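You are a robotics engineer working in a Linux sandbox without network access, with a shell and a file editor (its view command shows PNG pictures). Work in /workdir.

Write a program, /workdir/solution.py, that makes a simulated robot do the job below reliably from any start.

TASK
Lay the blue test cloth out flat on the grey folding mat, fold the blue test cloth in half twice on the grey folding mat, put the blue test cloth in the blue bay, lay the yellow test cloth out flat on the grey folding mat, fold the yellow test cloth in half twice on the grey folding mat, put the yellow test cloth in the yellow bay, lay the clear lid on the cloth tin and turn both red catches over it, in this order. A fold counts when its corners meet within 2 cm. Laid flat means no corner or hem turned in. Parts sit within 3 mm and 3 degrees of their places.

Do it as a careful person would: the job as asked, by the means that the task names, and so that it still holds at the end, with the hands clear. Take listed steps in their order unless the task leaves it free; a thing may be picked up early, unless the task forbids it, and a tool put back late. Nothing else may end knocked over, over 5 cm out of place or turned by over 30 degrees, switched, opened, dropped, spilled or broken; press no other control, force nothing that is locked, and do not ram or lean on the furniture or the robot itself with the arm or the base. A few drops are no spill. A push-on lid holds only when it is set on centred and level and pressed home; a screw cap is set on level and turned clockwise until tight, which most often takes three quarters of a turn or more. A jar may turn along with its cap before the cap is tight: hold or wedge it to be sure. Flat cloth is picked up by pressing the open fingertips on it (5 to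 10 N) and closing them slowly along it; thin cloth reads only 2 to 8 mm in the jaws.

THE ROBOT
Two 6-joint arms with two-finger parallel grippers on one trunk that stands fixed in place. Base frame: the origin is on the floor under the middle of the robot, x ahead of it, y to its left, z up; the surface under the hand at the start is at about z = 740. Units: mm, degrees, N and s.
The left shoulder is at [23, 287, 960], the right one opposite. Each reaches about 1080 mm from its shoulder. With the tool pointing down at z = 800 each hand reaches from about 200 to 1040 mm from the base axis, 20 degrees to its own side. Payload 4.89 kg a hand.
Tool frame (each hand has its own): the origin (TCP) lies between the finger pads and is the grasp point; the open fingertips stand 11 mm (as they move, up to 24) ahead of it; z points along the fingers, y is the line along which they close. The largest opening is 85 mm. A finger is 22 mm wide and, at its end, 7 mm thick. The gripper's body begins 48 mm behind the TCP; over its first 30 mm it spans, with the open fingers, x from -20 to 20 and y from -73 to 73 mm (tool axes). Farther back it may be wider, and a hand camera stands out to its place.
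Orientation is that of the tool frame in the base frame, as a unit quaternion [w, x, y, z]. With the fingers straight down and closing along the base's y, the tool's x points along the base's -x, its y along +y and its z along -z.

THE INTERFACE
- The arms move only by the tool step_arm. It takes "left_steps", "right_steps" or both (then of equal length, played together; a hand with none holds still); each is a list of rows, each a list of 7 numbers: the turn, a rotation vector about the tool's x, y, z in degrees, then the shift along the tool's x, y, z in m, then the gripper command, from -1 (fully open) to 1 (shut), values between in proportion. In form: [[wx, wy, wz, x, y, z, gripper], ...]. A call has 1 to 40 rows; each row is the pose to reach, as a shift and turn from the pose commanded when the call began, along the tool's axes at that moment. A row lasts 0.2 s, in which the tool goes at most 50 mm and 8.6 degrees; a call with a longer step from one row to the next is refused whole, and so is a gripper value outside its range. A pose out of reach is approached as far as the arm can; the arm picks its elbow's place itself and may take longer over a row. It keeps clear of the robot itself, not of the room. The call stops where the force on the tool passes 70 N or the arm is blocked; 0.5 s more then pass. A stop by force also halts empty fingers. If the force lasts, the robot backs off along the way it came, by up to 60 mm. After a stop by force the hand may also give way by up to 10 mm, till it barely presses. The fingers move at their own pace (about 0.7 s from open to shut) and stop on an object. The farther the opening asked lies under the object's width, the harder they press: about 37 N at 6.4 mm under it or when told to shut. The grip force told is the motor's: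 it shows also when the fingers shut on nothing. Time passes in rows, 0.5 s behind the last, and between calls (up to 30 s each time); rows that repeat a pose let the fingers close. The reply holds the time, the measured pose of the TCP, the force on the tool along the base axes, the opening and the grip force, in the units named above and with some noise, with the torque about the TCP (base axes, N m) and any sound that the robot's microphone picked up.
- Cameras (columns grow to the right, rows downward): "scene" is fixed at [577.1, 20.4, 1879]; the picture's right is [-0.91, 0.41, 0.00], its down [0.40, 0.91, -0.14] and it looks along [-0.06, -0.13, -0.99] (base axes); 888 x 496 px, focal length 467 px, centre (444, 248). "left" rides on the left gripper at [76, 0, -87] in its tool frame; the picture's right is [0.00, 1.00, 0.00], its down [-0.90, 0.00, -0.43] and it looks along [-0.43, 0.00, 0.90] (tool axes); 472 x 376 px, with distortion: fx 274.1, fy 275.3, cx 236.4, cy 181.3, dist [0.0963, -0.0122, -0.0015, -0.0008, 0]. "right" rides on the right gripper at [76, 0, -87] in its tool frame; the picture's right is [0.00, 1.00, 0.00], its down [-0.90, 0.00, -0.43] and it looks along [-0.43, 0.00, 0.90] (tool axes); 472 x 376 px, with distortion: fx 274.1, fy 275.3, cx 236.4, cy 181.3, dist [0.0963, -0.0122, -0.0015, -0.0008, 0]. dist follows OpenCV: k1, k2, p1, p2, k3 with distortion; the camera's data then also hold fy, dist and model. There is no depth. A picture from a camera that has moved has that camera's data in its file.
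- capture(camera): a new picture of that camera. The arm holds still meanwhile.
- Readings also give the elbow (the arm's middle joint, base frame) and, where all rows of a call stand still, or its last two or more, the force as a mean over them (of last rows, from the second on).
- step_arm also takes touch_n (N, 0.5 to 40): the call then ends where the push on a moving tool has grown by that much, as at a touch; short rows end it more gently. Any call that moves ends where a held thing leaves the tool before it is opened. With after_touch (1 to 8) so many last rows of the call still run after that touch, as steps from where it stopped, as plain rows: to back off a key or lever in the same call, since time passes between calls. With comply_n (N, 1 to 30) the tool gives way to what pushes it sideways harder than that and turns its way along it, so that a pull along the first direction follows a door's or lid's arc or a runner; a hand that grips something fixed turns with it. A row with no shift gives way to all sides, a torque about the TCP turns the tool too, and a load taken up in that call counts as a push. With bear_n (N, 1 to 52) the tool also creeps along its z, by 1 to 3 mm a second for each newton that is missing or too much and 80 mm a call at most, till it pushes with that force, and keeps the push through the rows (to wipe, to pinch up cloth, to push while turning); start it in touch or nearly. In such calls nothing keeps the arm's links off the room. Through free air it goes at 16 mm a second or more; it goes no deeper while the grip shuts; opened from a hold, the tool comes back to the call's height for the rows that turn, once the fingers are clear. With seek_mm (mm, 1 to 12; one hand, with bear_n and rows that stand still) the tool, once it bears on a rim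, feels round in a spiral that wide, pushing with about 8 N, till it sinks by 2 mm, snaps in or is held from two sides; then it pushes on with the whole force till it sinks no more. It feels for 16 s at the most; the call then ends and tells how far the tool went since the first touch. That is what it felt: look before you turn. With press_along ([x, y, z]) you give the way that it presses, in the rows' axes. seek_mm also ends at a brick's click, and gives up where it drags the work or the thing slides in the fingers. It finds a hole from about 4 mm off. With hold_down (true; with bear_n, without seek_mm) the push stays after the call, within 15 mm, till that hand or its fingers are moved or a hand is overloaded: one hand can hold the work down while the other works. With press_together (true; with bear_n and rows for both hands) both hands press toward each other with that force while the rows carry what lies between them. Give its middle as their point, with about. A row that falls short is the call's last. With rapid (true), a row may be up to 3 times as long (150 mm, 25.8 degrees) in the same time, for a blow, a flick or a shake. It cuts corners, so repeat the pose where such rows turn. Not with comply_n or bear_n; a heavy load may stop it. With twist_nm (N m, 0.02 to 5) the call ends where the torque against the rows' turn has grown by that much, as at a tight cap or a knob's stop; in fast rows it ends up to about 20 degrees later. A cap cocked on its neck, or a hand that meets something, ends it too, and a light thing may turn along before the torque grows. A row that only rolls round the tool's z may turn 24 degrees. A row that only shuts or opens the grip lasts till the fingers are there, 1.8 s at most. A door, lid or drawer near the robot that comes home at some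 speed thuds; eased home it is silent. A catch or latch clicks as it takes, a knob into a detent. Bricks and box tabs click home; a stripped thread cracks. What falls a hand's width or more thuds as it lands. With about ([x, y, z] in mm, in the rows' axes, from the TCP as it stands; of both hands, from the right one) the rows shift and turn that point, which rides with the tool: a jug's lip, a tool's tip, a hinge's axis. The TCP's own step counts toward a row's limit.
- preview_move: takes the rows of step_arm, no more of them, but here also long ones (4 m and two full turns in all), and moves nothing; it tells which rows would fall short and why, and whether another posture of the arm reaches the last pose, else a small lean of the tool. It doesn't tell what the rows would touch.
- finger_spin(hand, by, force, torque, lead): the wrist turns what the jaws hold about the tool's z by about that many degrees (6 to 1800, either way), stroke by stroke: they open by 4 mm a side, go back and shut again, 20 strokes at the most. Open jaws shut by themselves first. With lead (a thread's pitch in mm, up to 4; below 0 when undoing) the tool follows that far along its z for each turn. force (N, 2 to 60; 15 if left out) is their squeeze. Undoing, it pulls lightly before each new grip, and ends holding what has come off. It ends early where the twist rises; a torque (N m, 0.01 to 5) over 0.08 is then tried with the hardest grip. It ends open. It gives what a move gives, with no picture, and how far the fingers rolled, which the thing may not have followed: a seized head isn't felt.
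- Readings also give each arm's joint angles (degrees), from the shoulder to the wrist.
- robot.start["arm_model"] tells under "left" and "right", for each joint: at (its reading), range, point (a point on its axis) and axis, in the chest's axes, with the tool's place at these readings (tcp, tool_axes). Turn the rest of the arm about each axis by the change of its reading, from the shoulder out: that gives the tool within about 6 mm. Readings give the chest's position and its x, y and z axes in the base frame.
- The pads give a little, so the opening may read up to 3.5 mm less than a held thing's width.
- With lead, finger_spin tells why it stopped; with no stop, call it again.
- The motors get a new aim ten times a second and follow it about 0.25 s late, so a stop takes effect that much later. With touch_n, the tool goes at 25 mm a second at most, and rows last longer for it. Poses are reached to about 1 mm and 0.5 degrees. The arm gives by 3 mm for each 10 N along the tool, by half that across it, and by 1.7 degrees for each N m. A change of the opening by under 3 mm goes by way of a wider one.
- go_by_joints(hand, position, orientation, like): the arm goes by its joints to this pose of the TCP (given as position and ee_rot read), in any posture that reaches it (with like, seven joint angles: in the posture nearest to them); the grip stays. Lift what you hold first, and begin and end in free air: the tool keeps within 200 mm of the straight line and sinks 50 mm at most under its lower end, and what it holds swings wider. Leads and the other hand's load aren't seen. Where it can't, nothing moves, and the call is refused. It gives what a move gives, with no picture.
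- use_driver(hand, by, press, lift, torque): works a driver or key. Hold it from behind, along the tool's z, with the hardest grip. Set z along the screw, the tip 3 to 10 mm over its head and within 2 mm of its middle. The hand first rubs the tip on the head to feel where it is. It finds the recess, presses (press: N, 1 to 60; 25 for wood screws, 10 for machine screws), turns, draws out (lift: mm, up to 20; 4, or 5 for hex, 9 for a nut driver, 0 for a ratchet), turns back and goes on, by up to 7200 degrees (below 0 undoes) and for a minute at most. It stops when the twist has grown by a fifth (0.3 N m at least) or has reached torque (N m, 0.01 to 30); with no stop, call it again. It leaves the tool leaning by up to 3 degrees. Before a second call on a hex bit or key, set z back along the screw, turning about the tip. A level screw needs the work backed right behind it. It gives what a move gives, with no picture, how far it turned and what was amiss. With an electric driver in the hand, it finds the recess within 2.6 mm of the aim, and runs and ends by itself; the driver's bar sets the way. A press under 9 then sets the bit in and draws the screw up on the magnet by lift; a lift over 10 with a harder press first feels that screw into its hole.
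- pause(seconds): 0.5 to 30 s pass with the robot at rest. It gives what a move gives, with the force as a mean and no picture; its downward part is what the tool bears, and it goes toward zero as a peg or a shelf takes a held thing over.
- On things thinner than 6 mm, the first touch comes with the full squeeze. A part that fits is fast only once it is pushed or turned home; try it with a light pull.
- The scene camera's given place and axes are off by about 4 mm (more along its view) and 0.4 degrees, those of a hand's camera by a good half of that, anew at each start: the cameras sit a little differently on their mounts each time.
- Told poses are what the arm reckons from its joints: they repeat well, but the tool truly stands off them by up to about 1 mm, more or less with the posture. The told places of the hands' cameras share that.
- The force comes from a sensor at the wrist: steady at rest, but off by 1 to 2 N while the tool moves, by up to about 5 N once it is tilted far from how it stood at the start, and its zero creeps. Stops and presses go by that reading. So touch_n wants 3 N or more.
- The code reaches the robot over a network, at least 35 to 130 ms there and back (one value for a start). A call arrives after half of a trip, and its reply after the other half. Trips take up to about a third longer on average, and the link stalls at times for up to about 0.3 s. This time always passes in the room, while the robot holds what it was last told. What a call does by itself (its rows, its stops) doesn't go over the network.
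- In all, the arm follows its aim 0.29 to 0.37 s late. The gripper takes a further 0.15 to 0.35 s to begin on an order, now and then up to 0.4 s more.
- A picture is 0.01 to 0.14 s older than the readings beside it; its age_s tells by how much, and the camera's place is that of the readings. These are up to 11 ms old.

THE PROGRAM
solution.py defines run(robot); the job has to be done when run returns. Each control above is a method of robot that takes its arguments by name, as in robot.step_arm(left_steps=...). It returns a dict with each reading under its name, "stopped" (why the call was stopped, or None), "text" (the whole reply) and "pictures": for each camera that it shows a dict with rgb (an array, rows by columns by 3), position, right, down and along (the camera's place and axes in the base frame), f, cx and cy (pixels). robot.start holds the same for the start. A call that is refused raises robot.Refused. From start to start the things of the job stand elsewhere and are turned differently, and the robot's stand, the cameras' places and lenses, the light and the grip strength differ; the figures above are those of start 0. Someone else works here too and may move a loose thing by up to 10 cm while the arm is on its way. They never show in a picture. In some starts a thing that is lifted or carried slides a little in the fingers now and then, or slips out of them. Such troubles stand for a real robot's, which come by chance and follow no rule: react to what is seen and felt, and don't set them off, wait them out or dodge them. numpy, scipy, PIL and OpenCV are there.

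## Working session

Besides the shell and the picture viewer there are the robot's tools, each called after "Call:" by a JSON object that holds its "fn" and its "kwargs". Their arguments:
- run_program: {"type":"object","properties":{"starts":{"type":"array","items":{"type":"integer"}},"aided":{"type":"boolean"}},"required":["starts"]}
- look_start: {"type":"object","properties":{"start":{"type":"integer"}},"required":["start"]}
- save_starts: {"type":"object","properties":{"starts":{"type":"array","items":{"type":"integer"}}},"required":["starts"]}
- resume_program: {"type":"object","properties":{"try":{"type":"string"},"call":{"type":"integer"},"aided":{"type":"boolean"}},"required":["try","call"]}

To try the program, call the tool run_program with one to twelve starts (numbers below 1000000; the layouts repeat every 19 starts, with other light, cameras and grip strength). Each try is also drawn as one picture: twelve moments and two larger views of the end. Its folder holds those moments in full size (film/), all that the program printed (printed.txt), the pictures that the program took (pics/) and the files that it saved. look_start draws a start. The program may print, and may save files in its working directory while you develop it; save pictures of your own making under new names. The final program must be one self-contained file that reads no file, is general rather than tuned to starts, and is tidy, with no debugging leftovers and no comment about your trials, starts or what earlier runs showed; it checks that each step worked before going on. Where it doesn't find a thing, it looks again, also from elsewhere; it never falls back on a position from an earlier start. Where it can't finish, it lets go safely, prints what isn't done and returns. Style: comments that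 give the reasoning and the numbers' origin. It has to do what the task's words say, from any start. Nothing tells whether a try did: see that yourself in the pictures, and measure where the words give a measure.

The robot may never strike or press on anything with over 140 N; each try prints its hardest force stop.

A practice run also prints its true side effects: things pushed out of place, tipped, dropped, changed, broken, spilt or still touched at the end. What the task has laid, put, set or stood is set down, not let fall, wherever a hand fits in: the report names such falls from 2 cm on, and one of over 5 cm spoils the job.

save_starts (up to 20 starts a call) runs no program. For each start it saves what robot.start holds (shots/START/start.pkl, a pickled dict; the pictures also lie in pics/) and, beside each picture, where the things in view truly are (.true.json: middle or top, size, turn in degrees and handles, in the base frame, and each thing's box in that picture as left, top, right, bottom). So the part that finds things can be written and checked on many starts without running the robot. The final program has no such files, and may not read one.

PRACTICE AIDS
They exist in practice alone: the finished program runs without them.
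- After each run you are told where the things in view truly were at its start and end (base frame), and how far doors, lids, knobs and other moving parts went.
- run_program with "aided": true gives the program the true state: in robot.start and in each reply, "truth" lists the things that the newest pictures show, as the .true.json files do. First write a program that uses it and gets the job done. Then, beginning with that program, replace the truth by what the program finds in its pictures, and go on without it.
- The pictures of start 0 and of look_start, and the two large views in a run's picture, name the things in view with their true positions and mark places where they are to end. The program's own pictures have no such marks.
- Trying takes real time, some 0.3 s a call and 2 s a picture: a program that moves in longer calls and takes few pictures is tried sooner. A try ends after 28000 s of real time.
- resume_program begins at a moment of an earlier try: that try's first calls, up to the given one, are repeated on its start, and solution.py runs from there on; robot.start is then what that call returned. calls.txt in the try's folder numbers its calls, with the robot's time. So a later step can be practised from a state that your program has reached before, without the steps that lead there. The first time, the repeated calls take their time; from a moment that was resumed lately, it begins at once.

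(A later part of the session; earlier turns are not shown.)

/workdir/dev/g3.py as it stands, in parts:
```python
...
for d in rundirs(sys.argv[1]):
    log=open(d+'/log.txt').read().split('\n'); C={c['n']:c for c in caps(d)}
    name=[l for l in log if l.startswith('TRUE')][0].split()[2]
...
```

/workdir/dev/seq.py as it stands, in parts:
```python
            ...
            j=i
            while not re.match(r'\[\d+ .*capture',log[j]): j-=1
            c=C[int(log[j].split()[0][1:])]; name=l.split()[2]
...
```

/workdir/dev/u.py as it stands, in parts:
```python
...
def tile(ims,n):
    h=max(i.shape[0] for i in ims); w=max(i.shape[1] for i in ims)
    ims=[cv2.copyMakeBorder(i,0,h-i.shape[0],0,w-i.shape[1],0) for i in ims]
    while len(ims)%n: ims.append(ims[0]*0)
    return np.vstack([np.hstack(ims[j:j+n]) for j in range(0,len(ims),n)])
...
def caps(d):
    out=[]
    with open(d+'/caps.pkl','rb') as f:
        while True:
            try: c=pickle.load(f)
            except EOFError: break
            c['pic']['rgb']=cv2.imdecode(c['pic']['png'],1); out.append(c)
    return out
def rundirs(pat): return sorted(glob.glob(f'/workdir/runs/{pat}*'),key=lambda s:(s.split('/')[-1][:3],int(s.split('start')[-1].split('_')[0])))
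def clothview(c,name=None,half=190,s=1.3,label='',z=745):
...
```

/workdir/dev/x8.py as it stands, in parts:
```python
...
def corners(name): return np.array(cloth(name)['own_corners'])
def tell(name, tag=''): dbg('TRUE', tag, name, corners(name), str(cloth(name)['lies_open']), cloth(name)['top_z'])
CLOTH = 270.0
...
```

Call:
{"fn": "run_program", "kwargs": {"starts": [19,22,23,24,28,30,33,34,35,37,38,41], "aided": true}}

```text
start 19: the program ran to its end; ended at 155 s after 69 calls; force stops 0; side effects: none; picture: runs/009_start19/film.png
truly, at the start (base frame, mm): blue test cloth middle [859.0, 57.0, 754.0], its own corners [[763.0, 61.0, 741.0], [733.0, 14.0, 741.0], [908.0, -65.0, 764.0], [946.0, 132.0, 745.0]], 40% lying open; grey folding mat top [545.0, -82.0, 742.0], turned -90.0 degrees; blue bay top [500.0, -442.0, 744.0], turned -90.0 degrees; yellow test cloth middle [867.0, -191.0, 761.0], its own corners [[837.0, -119.0, 756.0], [829.0, -224.0, 741.0], [920.0, -296.0, 741.0], [948.0, -167.0, 741.0]], 27% lying open; yellow bay top [680.0, -442.0, 744.0], turned -90.0 degrees; clear tin lid middle [659.0, 292.0, 757.0], turned 89.0 degrees; front turn catch middle [398.0, -438.0, 800.0], turned to -0.0 degrees (shut 0.0, open 90.0); cloth tin middle [590.0, -442.0, 765.0], turned -90.0 degrees; back turn catch middle [782.0, -438.0, 800.0], turned to 0.0 degrees (shut 0.0, open 90.0)
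truly, at the end (base frame, mm): blue test cloth middle [859.0, 57.0, 754.0], its own corners [[763.0, 61.0, 741.0], [732.0, 13.0, 741.0], [908.0, -65.0, 764.0], [946.0, 132.0, 745.0]], 40% lying open; grey folding mat top [545.0, -82.0, 742.0], turned -90.0 degrees; blue bay top [500.0, -442.0, 744.0], turned -90.0 degrees; yellow test cloth middle [690.0, -439.0, 757.0], its own corners [[676.0, -505.0, 753.0], [645.0, -495.0, 758.0], [631.0, -509.0, 745.0], [686.0, -491.0, 757.0]], 23% lying open; yellow bay top [680.0, -442.0, 744.0], turned -90.0 degrees; clear tin lid middle [659.0, 292.0, 757.0], turned 89.0 degrees; cloth tin middle [590.0, -442.0, 765.0], turned -90.0 degrees; front turn catch middle [398.0, -438.0, 800.0], turned to 0.0 degrees (shut 0.0, open 90.0); back turn catch middle [782.0, -438.0, 800.0], turned to 0.0 degrees (shut 0.0, open 90.0)
truly, parts that move: front turn catch turns from 0 (shut) to 90 (open) degrees: -0 at the start, -0 to -0 on the way, 0 at the end; back turn catch turns from 0 (shut) to 90 (open) degrees: 0 at the start, 0 to 0 on the way, 0 at the end

start 22: the program ran to its end; ended at 136 s after 60 calls; force stops 0; side effects: none; picture: runs/009_start22/film.png
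truly, at the start (base frame, mm): blue test cloth middle [908.0, 15.0, 755.0], its own corners [[817.0, 43.0, 741.0], [861.0, -47.0, 741.0], [941.0, -74.0, 741.0], [1033.0, 86.0, 747.0]], 34% lying open; grey folding mat top [595.0, -132.0, 742.0], turned -90.0 degrees; blue bay top [550.0, -492.0, 744.0], turned -90.0 degrees; yellow test cloth middle [892.0, -236.0, 755.0], its own corners [[882.0, -181.0, 740.0], [814.0, -237.0, 752.0], [911.0, -353.0, 741.0], [977.0, -240.0, 741.0]], 28% lying open; yellow bay top [730.0, -492.0, 744.0], turned -90.0 degrees; clear tin lid middle [714.0, 235.0, 757.0], turned -88.0 degrees; front turn catch middle [448.0, -488.0, 800.0], turned to -0.0 degrees (shut 0.0, open 90.0); cloth tin middle [640.0, -492.0, 765.0], turned -90.0 degrees; back turn catch middle [832.0, -488.0, 800.0], turned to 0.0 degrees (shut 0.0, open 90.0)
truly, at the end (base frame, mm): blue test cloth middle [552.0, -507.0, 761.0], its own corners [[496.0, -550.0, 745.0], [497.0, -562.0, 762.0], [510.0, -555.0, 748.0], [516.0, -561.0, 762.0]], 20% lying open; grey folding mat top [595.0, -132.0, 742.0], turned -90.0 degrees; blue bay top [550.0, -492.0, 744.0], turned -90.0 degrees; yellow test cloth middle [892.0, -236.0, 755.0], its own corners [[882.0, -181.0, 740.0], [814.0, -237.0, 752.0], [911.0, -353.0, 741.0], [977.0, -240.0, 741.0]], 28% lying open; yellow bay top [730.0, -492.0, 744.0], turned -90.0 degrees; clear tin lid middle [714.0, 235.0, 757.0], turned -88.0 degrees; front turn catch middle [448.0, -488.0, 800.0], turned to -0.0 degrees (shut 0.0, open 90.0); cloth tin middle [640.0, -492.0, 765.0], turned -90.0 degrees; back turn catch middle [832.0, -488.0, 800.0], turned to 0.0 degrees (shut 0.0, open 90.0)
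truly, parts that move: front turn catch turns from 0 (shut) to 90 (open) degrees: -0 at the start, -0 to -0 on the way, -0 at the end; back turn catch turns from 0 (shut) to 90 (open) degrees: 0 at the start, 0 to 0 on the way, 0 at the end

start 23: the program ran to its end; ended at 193 s after 83 calls; force stops 0; side effects: none; picture: runs/009_start23/film.png
truly, at the start (base frame, mm): blue test cloth middle [859.0, 57.0, 754.0], its own corners [[763.0, 61.0, 741.0], [733.0, 14.0, 741.0], [908.0, -65.0, 764.0], [946.0, 132.0, 745.0]], 40% lying open; grey folding mat top [545.0, -82.0, 742.0], turned -90.0 degrees; blue bay top [500.0, -442.0, 744.0], turned -90.0 degrees; yellow test cloth middle [808.0, -184.0, 759.0], its own corners [[796.0, -154.0, 741.0], [749.0, -231.0, 741.0], [862.0, -292.0, 741.0], [882.0, -133.0, 741.0]], 27% lying open; yellow bay top [680.0, -442.0, 744.0], turned -90.0 degrees; clear tin lid middle [628.0, 296.0, 757.0], turned 103.0 degrees; cloth tin middle [590.0, -442.0, 765.0], turned -90.0 degrees; back turn catch middle [782.0, -438.0, 800.0], turned to 0.0 degrees (shut 0.0, open 90.0); front turn catch middle [398.0, -438.0, 800.0], turned to -0.0 degrees (shut 0.0, open 90.0)
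truly, at the end (base frame, mm): blue test cloth middle [859.0, 57.0, 754.0], its own corners [[763.0, 61.0, 741.0], [733.0, 14.0, 741.0], [908.0, -65.0, 764.0], [946.0, 132.0, 745.0]], 40% lying open; grey folding mat top [545.0, -82.0, 742.0], turned -90.0 degrees; blue bay top [503.0, -436.0, 744.0], turned -88.0 degrees; yellow test cloth middle [690.0, -431.0, 759.0], its own corners [[643.0, -512.0, 752.0], [630.0, -424.0, 766.0], [714.0, -517.0, 781.0], [661.0, -404.0, 745.0]], 26% lying open; yellow bay top [683.0, -430.0, 744.0], turned -88.0 degrees; clear tin lid middle [628.0, 296.0, 757.0], turned 103.0 degrees; cloth tin middle [593.0, -433.0, 765.0], turned -88.0 degrees; back turn catch middle [784.0, -421.0, 800.0], turned to 0.0 degrees (shut 0.0, open 90.0)
truly, parts that move: back turn catch turns from 0 (shut) to 90 (open) degrees: 0 at the start, 0 to 0 on the way, 0 at the end; front turn catch turns from 0 (shut) to 90 (open) degrees: -0 at the start, -0 to -0 on the way, 0 at the end

start 24: the program ran to its end; ended at 191 s after 81 calls; force stops 0; side effects: none; picture: runs/009_start24/film.png
truly, at the start (base frame, mm): blue test cloth middle [875.0, 34.0, 754.0], its own corners [[784.0, 32.0, 741.0], [775.0, -30.0, 741.0], [936.0, -93.0, 746.0], [994.0, 109.0, 748.0]], 40% lying open; grey folding mat top [545.0, -82.0, 742.0], turned -90.0 degrees; blue bay top [500.0, -442.0, 744.0], turned -90.0 degrees; yellow test cloth middle [836.0, -211.0, 755.0], its own corners [[810.0, -181.0, 741.0], [755.0, -236.0, 756.0], [874.0, -329.0, 741.0], [922.0, -182.0, 741.0]], 32% lying open; yellow bay top [680.0, -442.0, 744.0], turned -90.0 degrees; clear tin lid middle [616.0, 320.0, 757.0], turned -86.0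 degrees; cloth tin middle [590.0, -442.0, 765.0], turned -90.0 degrees; front turn catch middle [398.0, -438.0, 800.0], turned to -0.0 degrees (shut 0.0, open 90.0); back turn catch middle [782.0, -438.0, 800.0], turned to 0.0 degrees (shut 0.0, open 90.0)
truly, at the end (base frame, mm): blue test cloth middle [499.0, -429.0, 762.0], its own corners [[450.0, -511.0, 745.0], [458.0, -365.0, 750.0], [514.0, -499.0, 745.0], [438.0, -421.0, 760.0]], 24% lying open; grey folding mat top [545.0, -82.0, 742.0], turned -90.0 degrees; blue bay top [497.0, -425.0, 744.0], turned -93.0 degrees; yellow test cloth middle [836.0, -211.0, 755.0], its own corners [[811.0, -181.0, 741.0], [755.0, -235.0, 755.0], [874.0, -329.0, 741.0], [922.0, -182.0, 741.0]], 32% lying open; yellow bay top [676.0, -434.0, 744.0], turned -93.0 degrees; clear tin lid middle [616.0, 320.0, 757.0], turned -86.0 degrees; front turn catch middle [395.0, -415.0, 800.0], turned to 0.0 degrees (shut 0.0, open 90.0); cloth tin middle [587.0, -430.0, 765.0], turned -93.0 degrees; back turn catch middle [778.0, -435.0, 800.0], turned to 0.0 degrees (shut 0.0, open 90.0)
truly, parts that move: front turn catch turns from 0 (shut) to 90 (open) degrees: -0 at the start, -0 to -0 on the way, 0 at the end; back turn catch turns from 0 (shut) to 90 (open) degrees: 0 at the start, 0 to 0 on the way, 0 at the end

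start 28: the program ran to its end; ended at 190 s after 75 calls; force stops 1, the hardest at 70 N; side effects: none; picture: runs/009_start28/film.png
truly, at the start (base frame, mm): blue test cloth middle [772.0, -14.0, 756.0], its own corners [[679.0, 9.0, 741.0], [704.0, -58.0, 741.0], [792.0, -111.0, 741.0], [906.0, 26.0, 747.0]], 38% lying open; grey folding mat top [445.0, -132.0, 742.0], turned -90.0 degrees; blue bay top [400.0, -492.0, 744.0], turned -90.0 degrees; yellow test cloth middle [795.0, -276.0, 756.0], its own corners [[775.0, -221.0, 741.0], [724.0, -292.0, 762.0], [822.0, -393.0, 743.0], [876.0, -259.0, 741.0]], 30% lying open; yellow bay top [580.0, -492.0, 744.0], turned -90.0 degrees; clear tin lid middle [555.0, 242.0, 757.0], turned -89.0 degrees; front turn catch middle [298.0, -488.0, 800.0], turned to -0.0 degrees (shut 0.0, open 90.0); cloth tin middle [490.0, -492.0, 765.0], turned -90.0 degrees; back turn catch middle [682.0, -488.0, 800.0], turned to 0.0 degrees (shut 0.0, open 90.0)
truly, at the end (base frame, mm): blue test cloth middle [411.0, -485.0, 758.0], its own corners [[352.0, -432.0, 744.0], [385.0, -540.0, 745.0], [424.0, -436.0, 745.0], [467.0, -543.0, 762.0]], 26% lying open; grey folding mat top [445.0, -132.0, 742.0], turned -90.0 degrees; blue bay top [398.0, -481.0, 744.0], turned -92.0 degrees; yellow test cloth middle [795.0, -276.0, 756.0], its own corners [[775.0, -221.0, 741.0], [724.0, -292.0, 762.0], [822.0, -393.0, 743.0], [876.0, -259.0, 741.0]], 30% lying open; yellow bay top [578.0, -488.0, 744.0], turned -92.0 degrees; clear tin lid middle [555.0, 242.0, 757.0], turned -89.0 degrees; front turn catch middle [296.0, -473.0, 800.0], turned to 0.0 degrees (shut 0.0, open 90.0); cloth tin middle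 [488.0, -485.0, 765.0], turned -92.0 degrees; back turn catch middle [680.0, -487.0, 800.0], turned to 0.0 degrees (shut 0.0, open 90.0)
truly, parts that move: front turn catch turns from 0 (shut) to 90 (open) degrees: -0 at the start, -0 to -0 on the way, 0 at the end; back turn catch turns from 0 (shut) to 90 (open) degrees: 0 at the start, 0 to 0 on the way, 0 at the end

start 30: the program ran to its end; ended at 147 s after 61 calls; force stops 0; side effects: none; picture: runs/009_start30/film.png
truly, at the start (base frame, mm): blue test cloth middle [909.0, 57.0, 754.0], its own corners [[813.0, 61.0, 741.0], [783.0, 14.0, 741.0], [958.0, -65.0, 764.0], [996.0, 132.0, 745.0]], 40% lying open; grey folding mat top [595.0, -82.0, 742.0], turned -90.0 degrees; blue bay top [550.0, -442.0, 744.0], turned -90.0 degrees; yellow test cloth middle [959.0, -198.0, 755.0], its own corners [[952.0, -151.0, 741.0], [881.0, -191.0, 759.0], [962.0, -324.0, 741.0], [1038.0, -199.0, 741.0]], 27% lying open; yellow bay top [730.0, -442.0, 744.0], turned -90.0 degrees; clear tin lid middle [708.0, 286.0, 757.0], turned 98.0 degrees; front turn catch middle [448.0, -438.0, 800.0], turned to -0.0 degrees (shut 0.0, open 90.0); cloth tin middle [640.0, -442.0, 765.0], turned -90.0 degrees; back turn catch middle [832.0, -438.0, 800.0], turned to 0.0 degrees (shut 0.0, open 90.0)
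truly, at the end (base frame, mm): blue test cloth middle [561.0, -435.0, 763.0], its own corners [[495.0, -490.0, 759.0], [493.0, -478.0, 745.0], [572.0, -469.0, 760.0], [628.0, -464.0, 744.0]], 24% lying open; grey folding mat top [595.0, -82.0, 742.0], turned -90.0 degrees; blue bay top [550.0, -442.0, 744.0], turned -90.0 degrees; yellow test cloth middle [959.0, -198.0, 755.0], its own corners [[952.0, -151.0, 741.0], [881.0, -191.0, 759.0], [962.0, -324.0, 741.0], [1038.0, -199.0, 741.0]], 27% lying open; yellow bay top [730.0, -442.0, 744.0], turned -90.0 degrees; clear tin lid middle [708.0, 286.0, 757.0], turned 98.0 degrees; front turn catch middle [448.0, -438.0, 800.0], turned to 0.0 degrees (shut 0.0, open 90.0); cloth tin middle [640.0, -442.0, 765.0], turned -90.0 degrees; back turn catch middle [832.0, -438.0, 800.0], turned to 0.0 degrees (shut 0.0, open 90.0)
truly, parts that move: front turn catch turns from 0 (shut) to 90 (open) degrees: -0 at the start, -0 to -0 on the way, 0 at the end; back turn catch turns from 0 (shut) to 90 (open) degrees: 0 at the start, 0 to 0 on the way, 0 at the end

start 33: the program ran to its end; ended at 196 s after 85 calls; force stops 1, the hardest at 70 N; side effects: none; picture: runs/009_start33/film.png
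truly, at the start (base frame, mm): blue test cloth middle [809.0, 57.0, 754.0], its own corners [[713.0, 61.0, 741.0], [683.0, 14.0, 741.0], [858.0, -65.0, 764.0], [896.0, 132.0, 745.0]], 40% lying open; grey folding mat top [495.0, -82.0, 742.0], turned -90.0 degrees; blue bay top [450.0, -442.0, 744.0], turned -90.0 degrees; yellow test cloth middle [839.0, -202.0, 754.0], its own corners [[796.0, -133.0, 753.0], [770.0, -228.0, 748.0], [889.0, -316.0, 742.0], [905.0, -159.0, 741.0]], 32% lying open; yellow bay top [630.0, -442.0, 744.0], turned -90.0 degrees; clear tin lid middle [683.0, 293.0, 757.0], turned 90.0 degrees; front turn catch middle [348.0, -438.0, 800.0], turned to -0.0 degrees (shut 0.0, open 90.0); cloth tin middle [540.0, -442.0, 765.0], turned -90.0 degrees; back turn catch middle [732.0, -438.0, 800.0], turned to 0.0 degrees (shut 0.0, open 90.0)
truly, at the end (base frame, mm): blue test cloth middle [809.0, 57.0, 754.0], its own corners [[713.0, 61.0, 741.0], [682.0, 13.0, 741.0], [858.0, -65.0, 764.0], [896.0, 132.0, 745.0]], 40% lying open; grey folding mat top [495.0, -82.0, 742.0], turned -90.0 degrees; blue bay top [456.0, -432.0, 744.0], turned -86.0 degrees; yellow test cloth middle [594.0, -394.0, 766.0], its own corners [[546.0, -483.0, 791.0], [600.0, -376.0, 765.0], [514.0, -432.0, 745.0], [570.0, -320.0, 752.0]], 30% lying open; yellow bay top [636.0, -418.0, 744.0], turned -86.0 degrees; clear tin lid middle [683.0, 293.0, 757.0], turned 90.0 degrees; cloth tin middle [546.0, -425.0, 765.0], turned -86.0 degrees; back turn catch middle [737.0, -405.0, 800.0], turned to 0.0 degrees (shut 0.0, open 90.0)
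truly, parts that move: front turn catch turns from 0 (shut) to 90 (open) degrees: -0 at the start, -0 to -0 on the way, 0 at the end; back turn catch turns from 0 (shut) to 90 (open) degrees: 0 at the start, 0 to 0 on the way, 0 at the end

start 34: the program ran to its end; ended at 201 s after 84 calls; force stops 0; side effects: none; picture: runs/009_start34/film.png
truly, at the start (base frame, mm): blue test cloth middle [859.0, 57.0, 754.0], its own corners [[763.0, 61.0, 741.0], [733.0, 14.0, 741.0], [908.0, -65.0, 764.0], [946.0, 132.0, 745.0]], 40% lying open; grey folding mat top [545.0, -82.0, 742.0], turned -90.0 degrees; blue bay top [500.0, -442.0, 744.0], turned -90.0 degrees; yellow test cloth middle [898.0, -245.0, 754.0], its own corners [[877.0, -188.0, 740.0], [816.0, -260.0, 754.0], [954.0, -347.0, 741.0], [977.0, -232.0, 741.0]], 28% lying open; yellow bay top [680.0, -442.0, 744.0], turned -90.0 degrees; clear tin lid middle [650.0, 274.0, 757.0], turned -84.0 degrees; front turn catch middle [398.0, -438.0, 800.0], turned to -0.0 degrees (shut 0.0, open 90.0); cloth tin middle [590.0, -442.0, 765.0], turned -90.0 degrees; back turn catch middle [782.0, -438.0, 800.0], turned to 0.0 degrees (shut 0.0, open 90.0)
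truly, at the end (base frame, mm): blue test cloth middle [488.0, -416.0, 758.0], its own corners [[462.0, -455.0, 749.0], [509.0, -360.0, 765.0], [502.0, -451.0, 744.0], [496.0, -334.0, 769.0]], 28% lying open; grey folding mat top [545.0, -82.0, 742.0], turned -90.0 degrees; blue bay top [496.0, -419.0, 744.0], turned -93.0 degrees; yellow test cloth middle [898.0, -245.0, 754.0], its own corners [[877.0, -188.0, 740.0], [816.0, -260.0, 754.0], [954.0, -347.0, 741.0], [977.0, -232.0, 741.0]], 28% lying open; yellow bay top [675.0, -430.0, 744.0], turned -93.0 degrees; clear tin lid middle [650.0, 274.0, 757.0], turned -84.0 degrees; front turn catch middle [394.0, -409.0, 800.0], turned to 0.0 degrees (shut 0.0, open 90.0); cloth tin middle [586.0, -425.0, 765.0], turned -93.0 degrees; back turn catch middle [778.0, -432.0, 800.0], turned to 0.0 degrees (shut 0.0, open 90.0)
truly, parts that move: front turn catch turns from 0 (shut) to 90 (open) degrees: -0 at the start, -0 to -0 on the way, 0 at the end; back turn catch turns from 0 (shut) to 90 (open) degrees: 0 at the start, 0 to 0 on the way, 0 at the end

start 35: the program ran to its end; ended at 177 s after 76 calls; force stops 1, the hardest at 70 N; side effects: none; picture: runs/009_start35/film.png
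truly, at the start (base frame, mm): blue test cloth middle [759.0, 31.0, 755.0], its own corners [[669.0, 41.0, 741.0], [680.0, -29.0, 741.0], [808.0, -88.0, 745.0], [884.0, 72.0, 747.0]], 35% lying open; grey folding mat top [445.0, -82.0, 742.0], turned -90.0 degrees; blue bay top [400.0, -442.0, 744.0], turned -90.0 degrees; yellow test cloth middle [781.0, -218.0, 757.0], its own corners [[761.0, -162.0, 741.0], [714.0, -238.0, 765.0], [810.0, -343.0, 741.0], [861.0, -201.0, 741.0]], 28% lying open; yellow bay top [580.0, -442.0, 744.0], turned -90.0 degrees; clear tin lid middle [545.0, 304.0, 757.0], turned -93.0 degrees; cloth tin middle [490.0, -442.0, 765.0], turned -90.0 degrees; front turn catch middle [298.0, -438.0, 800.0], turned to -0.0 degrees (shut 0.0, open 90.0); back turn catch middle [682.0, -438.0, 800.0], turned to 0.0 degrees (shut 0.0, open 90.0)
truly, at the end (base frame, mm): blue test cloth middle [412.0, -435.0, 763.0], its own corners [[339.0, -344.0, 745.0], [350.0, -489.0, 752.0], [369.0, -416.0, 746.0], [415.0, -502.0, 745.0]], 26% lying open; grey folding mat top [445.0, -82.0, 742.0], turned -90.0 degrees; blue bay top [395.0, -420.0, 744.0], turned -94.0 degrees; yellow test cloth middle [781.0, -218.0, 757.0], its own corners [[761.0, -162.0, 741.0], [714.0, -238.0, 765.0], [810.0, -343.0, 741.0], [861.0, -201.0, 741.0]], 28% lying open; yellow bay top [574.0, -433.0, 744.0], turned -94.0 degrees; clear tin lid middle [545.0, 304.0, 757.0], turned -93.0 degrees; front turn catch middle [293.0, -409.0, 800.0], turned to 0.0 degrees (shut 0.0, open 90.0); cloth tin middle [485.0, -426.0, 765.0], turned -94.0 degrees; back turn catch middle [676.0, -435.0, 800.0], turned to 0.0 degrees (shut 0.0, open 90.0)
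truly, parts that move: front turn catch turns from 0 (shut) to 90 (open) degrees: -0 at the start, -0 to -0 on the way, 0 at the end; back turn catch turns from 0 (shut) to 90 (open) degrees: 0 at the start, 0 to 0 on the way, 0 at the end

start 37: the program ran to its end; ended at 5 s after 4 calls; force stops 0; side effects: none; picture: runs/009_start37/film.png
truly, at the start (base frame, mm): blue test cloth middle [913.0, 60.0, 757.0], its own corners [[839.0, 50.0, 741.0], [846.0, -21.0, 741.0], [952.0, -51.0, 741.0], [1021.0, 142.0, 749.0]], 34% lying open; grey folding mat top [545.0, -82.0, 742.0], turned -90.0 degrees; blue bay top [500.0, -442.0, 744.0], turned -90.0 degrees; yellow test cloth middle [882.0, -204.0, 759.0], its own corners [[863.0, -154.0, 741.0], [835.0, -242.0, 747.0], [938.0, -316.0, 741.0], [945.0, -177.0, 741.0]], 27% lying open; yellow bay top [680.0, -442.0, 744.0], turned -90.0 degrees; clear tin lid middle [670.0, 304.0, 757.0], turned -94.0 degrees; front turn catch middle [398.0, -438.0, 800.0], turned to -0.0 degrees (shut 0.0, open 90.0); cloth tin middle [590.0, -442.0, 765.0], turned -90.0 degrees; back turn catch middle [782.0, -438.0, 800.0], turned to 0.0 degrees (shut 0.0, open 90.0)
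truly, at the end (base frame, mm): blue test cloth middle [913.0, 60.0, 757.0], its own corners [[839.0, 50.0, 741.0], [846.0, -21.0, 741.0], [952.0, -51.0, 741.0], [1021.0, 142.0, 749.0]], 34% lying open; grey folding mat top [545.0, -82.0, 742.0], turned -90.0 degrees; blue bay top [500.0, -442.0, 744.0], turned -90.0 degrees; yellow test cloth middle [882.0, -204.0, 759.0], its own corners [[863.0, -154.0, 741.0], [835.0, -242.0, 747.0], [938.0, -316.0, 741.0], [945.0, -177.0, 741.0]], 27% lying open; yellow bay top [680.0, -442.0, 744.0], turned -90.0 degrees; clear tin lid middle [670.0, 304.0, 757.0], turned -94.0 degrees
truly, parts that move: front turn catch turns from 0 (shut) to 90 (open) degrees: -0 at the start, -0 to -0 on the way, -0 at the end; back turn catch turns from 0 (shut) to 90 (open) degrees: 0 at the start, 0 to 0 on the way, 0 at the end
EXC  = 0
  File "solution.py", line 337, in fetch
    k = min(good, key=lambda k: abs(k.angle - 85) + 0.1 * norm(k.tip - vec(60, -420)) + 15 * s.rng.random())
ValueError: min() iterable argument is empty

start 38: the program ran to its end; ended at 155 s after 68 calls; force stops 0; side effects: none; picture: runs/009_start38/film.png
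truly, at the start (base frame, mm): blue test cloth middle [859.0, 57.0, 754.0], its own corners [[763.0, 61.0, 741.0], [733.0, 14.0, 741.0], [908.0, -65.0, 764.0], [946.0, 132.0, 745.0]], 40% lying open; grey folding mat top [545.0, -82.0, 742.0], turned -90.0 degrees; blue bay top [500.0, -442.0, 744.0], turned -90.0 degrees; yellow test cloth middle [867.0, -191.0, 761.0], its own corners [[837.0, -119.0, 756.0], [829.0, -225.0, 741.0], [920.0, -296.0, 741.0], [948.0, -167.0, 741.0]], 27% lying open; yellow bay top [680.0, -442.0, 744.0], turned -90.0 degrees; clear tin lid middle [659.0, 292.0, 757.0], turned 89.0 degrees; back turn catch middle [782.0, -438.0, 800.0], turned to 0.0 degrees (shut 0.0, open 90.0); cloth tin middle [590.0, -442.0, 765.0], turned -90.0 degrees; front turn catch middle [398.0, -438.0, 800.0], turned to -0.0 degrees (shut 0.0, open 90.0)
truly, at the end (base frame, mm): blue test cloth middle [859.0, 57.0, 754.0], its own corners [[763.0, 61.0, 741.0], [733.0, 14.0, 741.0], [908.0, -65.0, 764.0], [946.0, 132.0, 745.0]], 40% lying open; grey folding mat top [545.0, -82.0, 742.0], turned -90.0 degrees; blue bay top [504.0, -433.0, 744.0], turned -86.0 degrees; yellow test cloth middle [695.0, -424.0, 760.0], its own corners [[657.0, -509.0, 745.0], [640.0, -395.0, 761.0], [748.0, -492.0, 745.0], [640.0, -408.0, 745.0]], 28% lying open; yellow bay top [684.0, -421.0, 744.0], turned -86.0 degrees; clear tin lid middle [659.0, 292.0, 757.0], turned 89.0 degrees; cloth tin middle [594.0, -427.0, 765.0], turned -86.0 degrees; front turn catch middle [402.0, -435.0, 800.0], turned to 0.0 degrees (shut 0.0, open 90.0); back turn catch middle [785.0, -410.0, 800.0], turned to 0.0 degrees (shut 0.0, open 90.0)
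truly, parts that move: back turn catch turns from 0 (shut) to 90 (open) degrees: 0 at the start, 0 to 0 on the way, 0 at the end; front turn catch turns from 0 (shut) to 90 (open) degrees: -0 at the start, -0 to -0 on the way, 0 at the end

start 41: the program ran to its end; ended at 156 s after 68 calls; force stops 0; side effects: none; picture: runs/009_start41/film.png
truly, at the start (base frame, mm): blue test cloth middle [908.0, 16.0, 755.0], its own corners [[817.0, 43.0, 741.0], [861.0, -47.0, 741.0], [941.0, -73.0, 741.0], [1033.0, 86.0, 747.0]], 34% lying open; grey folding mat top [595.0, -132.0, 742.0], turned -90.0 degrees; blue bay top [550.0, -492.0, 744.0], turned -90.0 degrees; yellow test cloth middle [892.0, -235.0, 755.0], its own corners [[882.0, -181.0, 740.0], [814.0, -237.0, 752.0], [911.0, -353.0, 741.0], [977.0, -240.0, 741.0]], 28% lying open; yellow bay top [730.0, -492.0, 744.0], turned -90.0 degrees; clear tin lid middle [714.0, 235.0, 757.0], turned -88.0 degrees; cloth tin middle [640.0, -492.0, 765.0], turned -90.0 degrees; front turn catch middle [448.0, -488.0, 800.0], turned to -0.0 degrees (shut 0.0, open 90.0); back turn catch middle [832.0, -488.0, 800.0], turned to 0.0 degrees (shut 0.0, open 90.0)
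truly, at the end (base frame, mm): blue test cloth middle [908.0, 16.0, 755.0], its own corners [[817.0, 43.0, 741.0], [861.0, -47.0, 741.0], [941.0, -73.0, 741.0], [1033.0, 86.0, 747.0]], 34% lying open; grey folding mat top [595.0, -132.0, 742.0], turned -90.0 degrees; blue bay top [550.0, -492.0, 744.0], turned -90.0 degrees; yellow test cloth middle [735.0, -499.0, 757.0], its own corners [[685.0, -557.0, 756.0], [746.0, -444.0, 768.0], [681.0, -547.0, 755.0], [698.0, -571.0, 770.0]], 23% lying open; yellow bay top [730.0, -492.0, 744.0], turned -90.0 degrees; clear tin lid middle [714.0, 235.0, 757.0], turned -88.0 degrees; cloth tin middle [640.0, -492.0, 765.0], turned -90.0 degrees; front turn catch middle [448.0, -487.0, 800.0], turned to 0.0 degrees (shut 0.0, open 90.0); back turn catch middle [832.0, -487.0, 800.0], turned to 0.0 degrees (shut 0.0, open 90.0)
truly, parts that move: front turn catch turns from 0 (shut) to 90 (open) degrees: -0 at the start, -0 to -0 on the way, 0 at the end; back turn catch turns from 0 (shut) to 90 (open) degrees: 0 at the start, 0 to 0 on the way, 0 at the end
```

```bash
cd /workdir/dev; rm -f v/s.jpg; cat > seq2.py <<'E'
# last states of each run: flat, fold1, fold2, bay
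import sys,re
from u import *
rows=[]
for d in rundirs(sys.argv[1]):
    log=open(d+'/log.txt').read().split('\n'); ims=[]
    C={c['n']:c for c in caps(d)}
    T=[(i,l) for i,l in enumerate(log) if l.startswith('TRUE')]
    its=[x for x in T if x[1].split()[1].startswith('it')]
    if not its: continue
    sel=its[-1:]+[[x for x in T if x[1].split()[1]==k][-1] for k in ('fold1','fold2','bay') if any(x[1].split()[1]==k for x in T)]
    for i,l in sel:
        j=i
        while not re.match(r'\[\d+ .*capture',log[j]): j-=1
        c=C[int(log[j].split()[0][1:])]; name=l.split()[2]; tag=l.split()[1]
        t=c['truth'].get(name+' test cloth')
        if t is None: continue
        half=160 if tag!='fold2' else 120
        prm=[x for x in log[:i] if x.startswith(('KW','FOLD','CARRY'))]
        prm=re.sub(r"[a-z':{}=,]|KW|FOLD\d|CARRY",'',prm[-1].split('[[')[0]) if prm else ''
        ims.append(clothview(c,name,half=half,s=half/100,label=d.split('start')[-1]+' '+str(t['lies_open'])+prm.replace('  ',' ')))
    while len(ims)<4: ims.append(ims[0]*0)
    rows.append(np.hstack(ims))
cv2.imwrite('v/s.jpg',tile(rows,2),[1,88])
E
python3 seq2.py 009; grep -c "GRIP" ../runs/009*/log.txt | tr '\n' ' ' | sed 's/..\/runs\/009_start//g;s/\/log.txt//g'; echo; grep -h GRIP ../runs/009*/log.txt | cut -c6- | tr '\n' '|'; echo; grep -H "^short" ../runs/009*/log.txt | sed 's/..\/runs\/009_start//g;s/\/log.txt//g'| tr '\n' '|'
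```

```text
19:7 22:7 23:9 24:8 28:8 30:7 33:9 34:8 35:8 37:0 38:8 41:7 
1.4|9.9 2.0|2.0 2.0|2.4 1.7|2.4 2.0|2.4|3.7|2.8|1.6 0.0|2.4 1.6|1.6 2.4|2.4 10.0|2.0|2.8|1.5|2.0 2.0|0.0 2.0|0.0 2.5|2.5 2.0|2.0 1.5|2.0 2.0|2.0|2.0|2.8|1.6 2.0|1.6 2.0|1.6 1.6|2.0 2.0|1.6 2.0|1.6|2.0|1.7|2.1 1.7|1.7 2.1|2.1 2.1|2.1 1.7|2.1 2.1|2.1|2.1|2.0|2.0 1.7|2.0 2.0|2.0 2.0|2.0 1.7|5.2|2.0|2.5|1.7 2.0|2.0 2.0|1.7 0.0|2.0 2.0|1.7 0.0|2.0 2.5|2.0|1.7|2.3|2.1 1.6|0.0 2.3|2.8 2.1|2.1 2.1|2.1 2.1|0.0|2.1|2.0|1.6 2.0|7.6 2.0|1.6 2.0|1.6 2.0|1.6 2.4|1.6|2.4|1.9|1.7 2.4|1.9 1.7|0.7 1.9|1.9 2.4|2.4 1.9|1.7|2.4|2.9|1.9 1.9|1.6 1.9|1.6 1.6|1.9 1.9|1.9|9.9|
19:short|23:short|23:short|24:short|24:short|28:short lay|28:short|33:short|33:short|33:short bay|34:short|34:short|34:short|35:short|41:short|
```

View /workdir/dev/v/s.jpg

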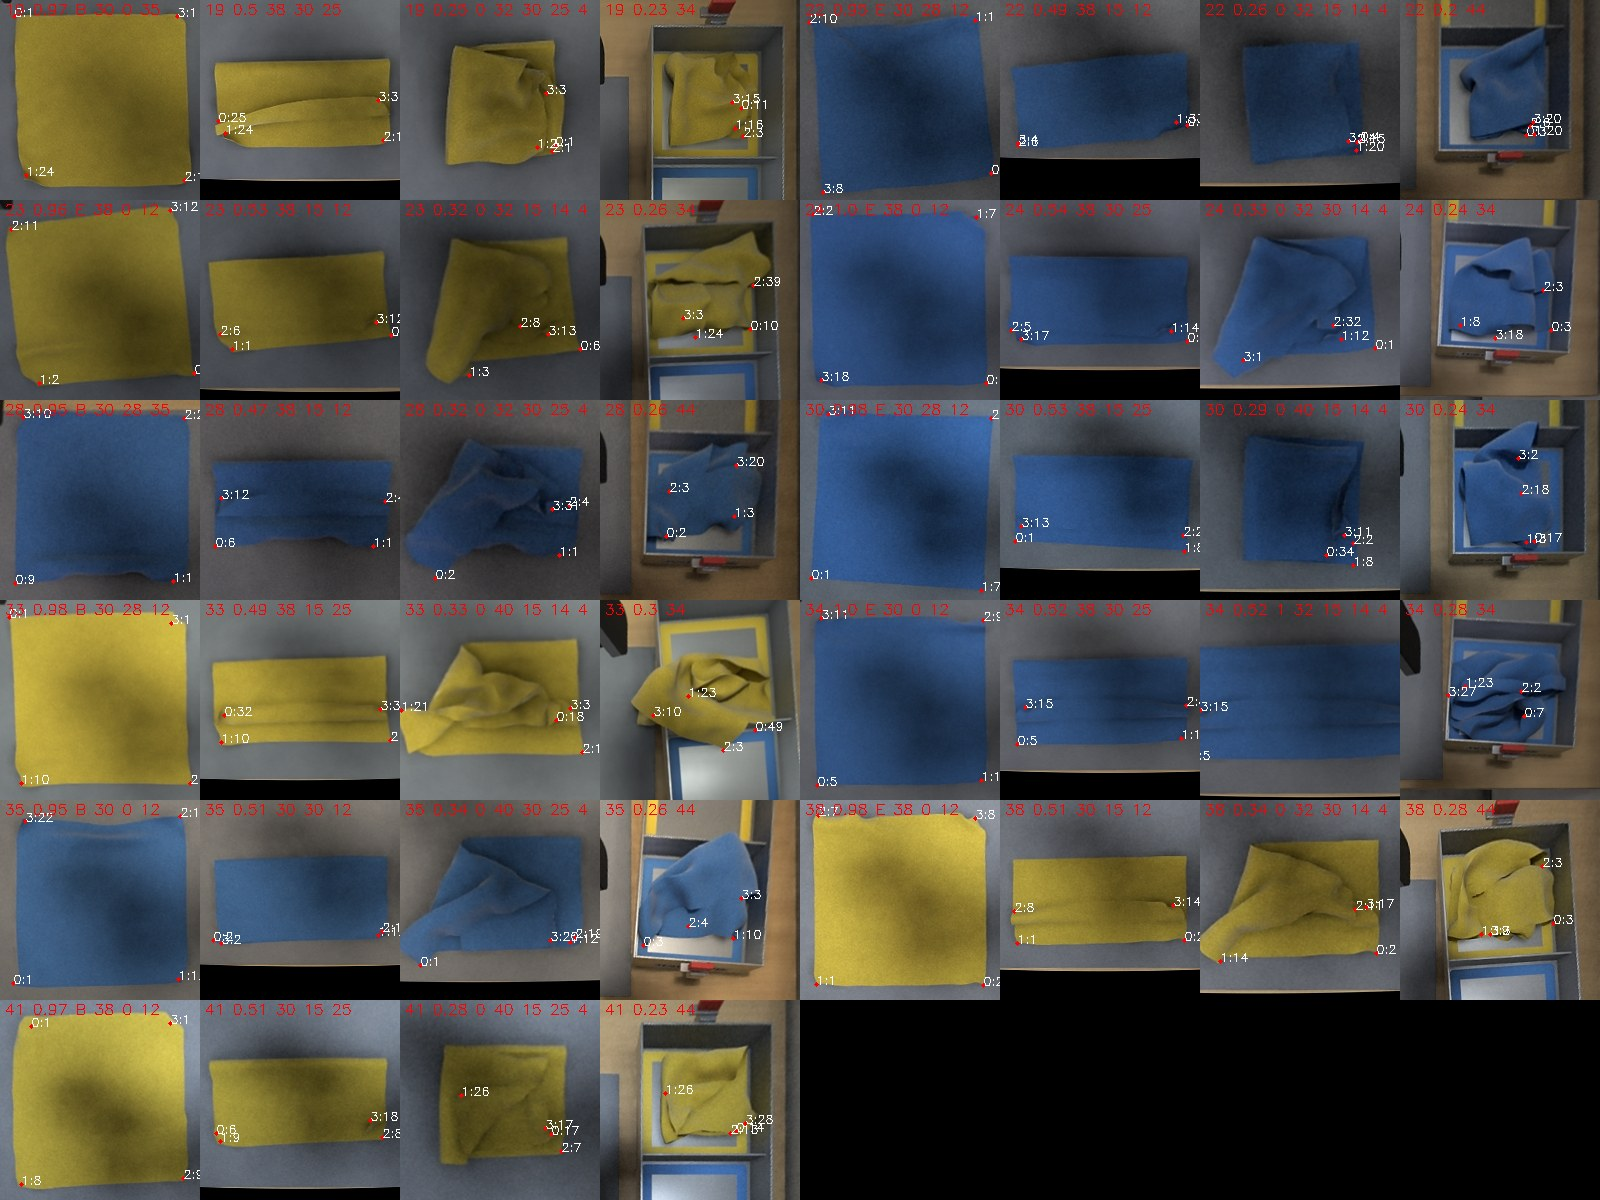

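```bash
cd /workdir/dev; grep -h -B1 "^short" ../runs/009_start{19,28,33}/log.txt | grep step_arm | cut -c1-520 | head -6; for s in 19 22 23 24 28 30 33 34 35 38 41; do echo -n "$s: "; grep -B4 "^FOLD1" ../runs/009_start$s/log.txt | grep capture | head -1 | cut -c1-30; done; tail -3 ../runs/009_start24/calls.txt | cut -c1-200; grep -n -m3 capture ../runs/009_start24/calls.txt | cut -c1-100
```

```text
[48 358s t=111.1] step_arm 27  l:[426.2, 87.8, 860.0] F[0.1, 0.2, -0.4] g54.4/0.1 r:[540.8, 51.5, 880.0] F[-0.4, -0.2, 0.5] g54.4/0.0 | right hand out of reach, approached as far as the arm can: row 19 (row 19: joint 6 at its end (1 is at the shoulder); short by 10.0 mm and 6.0 degrees)
[44 360s t=115.5] step_arm 14  l:[369.1, 9.8, 814.1] F[0.2, -1.2, 0.1] g1.7/42.1 r:[372.0, -232.9, 816.8] F[1.3, 3.7, -1.5] g1.7/42.1 | right hand out of reach, approached as far as the arm can: row 12 (row 12: the arm would meet the robot's body; short by 4.0 mm and 0.0 degrees)
[55 422s t=145.2] step_arm 28  l:[366.5, 51.1, 867.9] F[-0.2, 0.7, -0.4] g46.0/0.0 r:[474.2, -11.2, 888.2] F[0.2, -0.3, -0.2] g46.4/0.1 | right hand out of reach, approached as far as the arm can: row 19 (row 19: joint 6 at its end (1 is at the shoulder); short by 7.0 mm and 4.0 degrees)
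[59 415s t=139.7] step_arm 27  l:[380.0, 108.1, 867.1] F[-0.4, 0.2, 0.9] g54.0/0.0 r:[491.7, 49.8, 888.2] F[0.3, 0.0, 0.0] g54.0/0.1 | right hand out of reach, approached as far as the arm can: row 18 (row 18: joint 6 at its end (1 is at the shoulder); short by 6.0 mm and 4.0 degrees)
[64 428s t=151.4] step_arm 27  l:[378.9, 110.4, 869.2] F[-0.3, 0.7, 0.6] g45.9/0.1 r:[491.5, 52.6, 889.9] F[0.0, 0.3, 0.3] g45.9/0.0 | right hand out of reach, approached as far as the arm can: row 18 (row 18: joint 6 at its end (1 is at the shoulder); short by 7.0 mm and 4.0 degrees)
[82 549s t=190.6] step_arm 31  r:[631.2, -361.2, 791.5] F[-1.8, -15.5, 22.1] g1.1/23.1
19: [40 308s t=None] capture  {'ca
22: [36 263s t=None] capture  {'ca
23: [50 361s t=None] capture  {'ca
24: [48 354s t=None] capture  {'ca
28: [47 372s t=None] capture  {'ca
30: [38 275s t=None] capture  {'ca
33: [44 336s t=None] capture  {'ca
34: [47 348s t=None] capture  {'ca
35: [48 359s t=None] capture  {'ca
38: [44 344s t=None] capture  {'ca
41: [39 311s t=None] capture  {'ca
79 188.6 s step_arm
80 190.5 s step_arm
81 190.6 s capture
2:2 3.3 s capture
4:4 6.3 s capture
11:11 24.5 s capture
```

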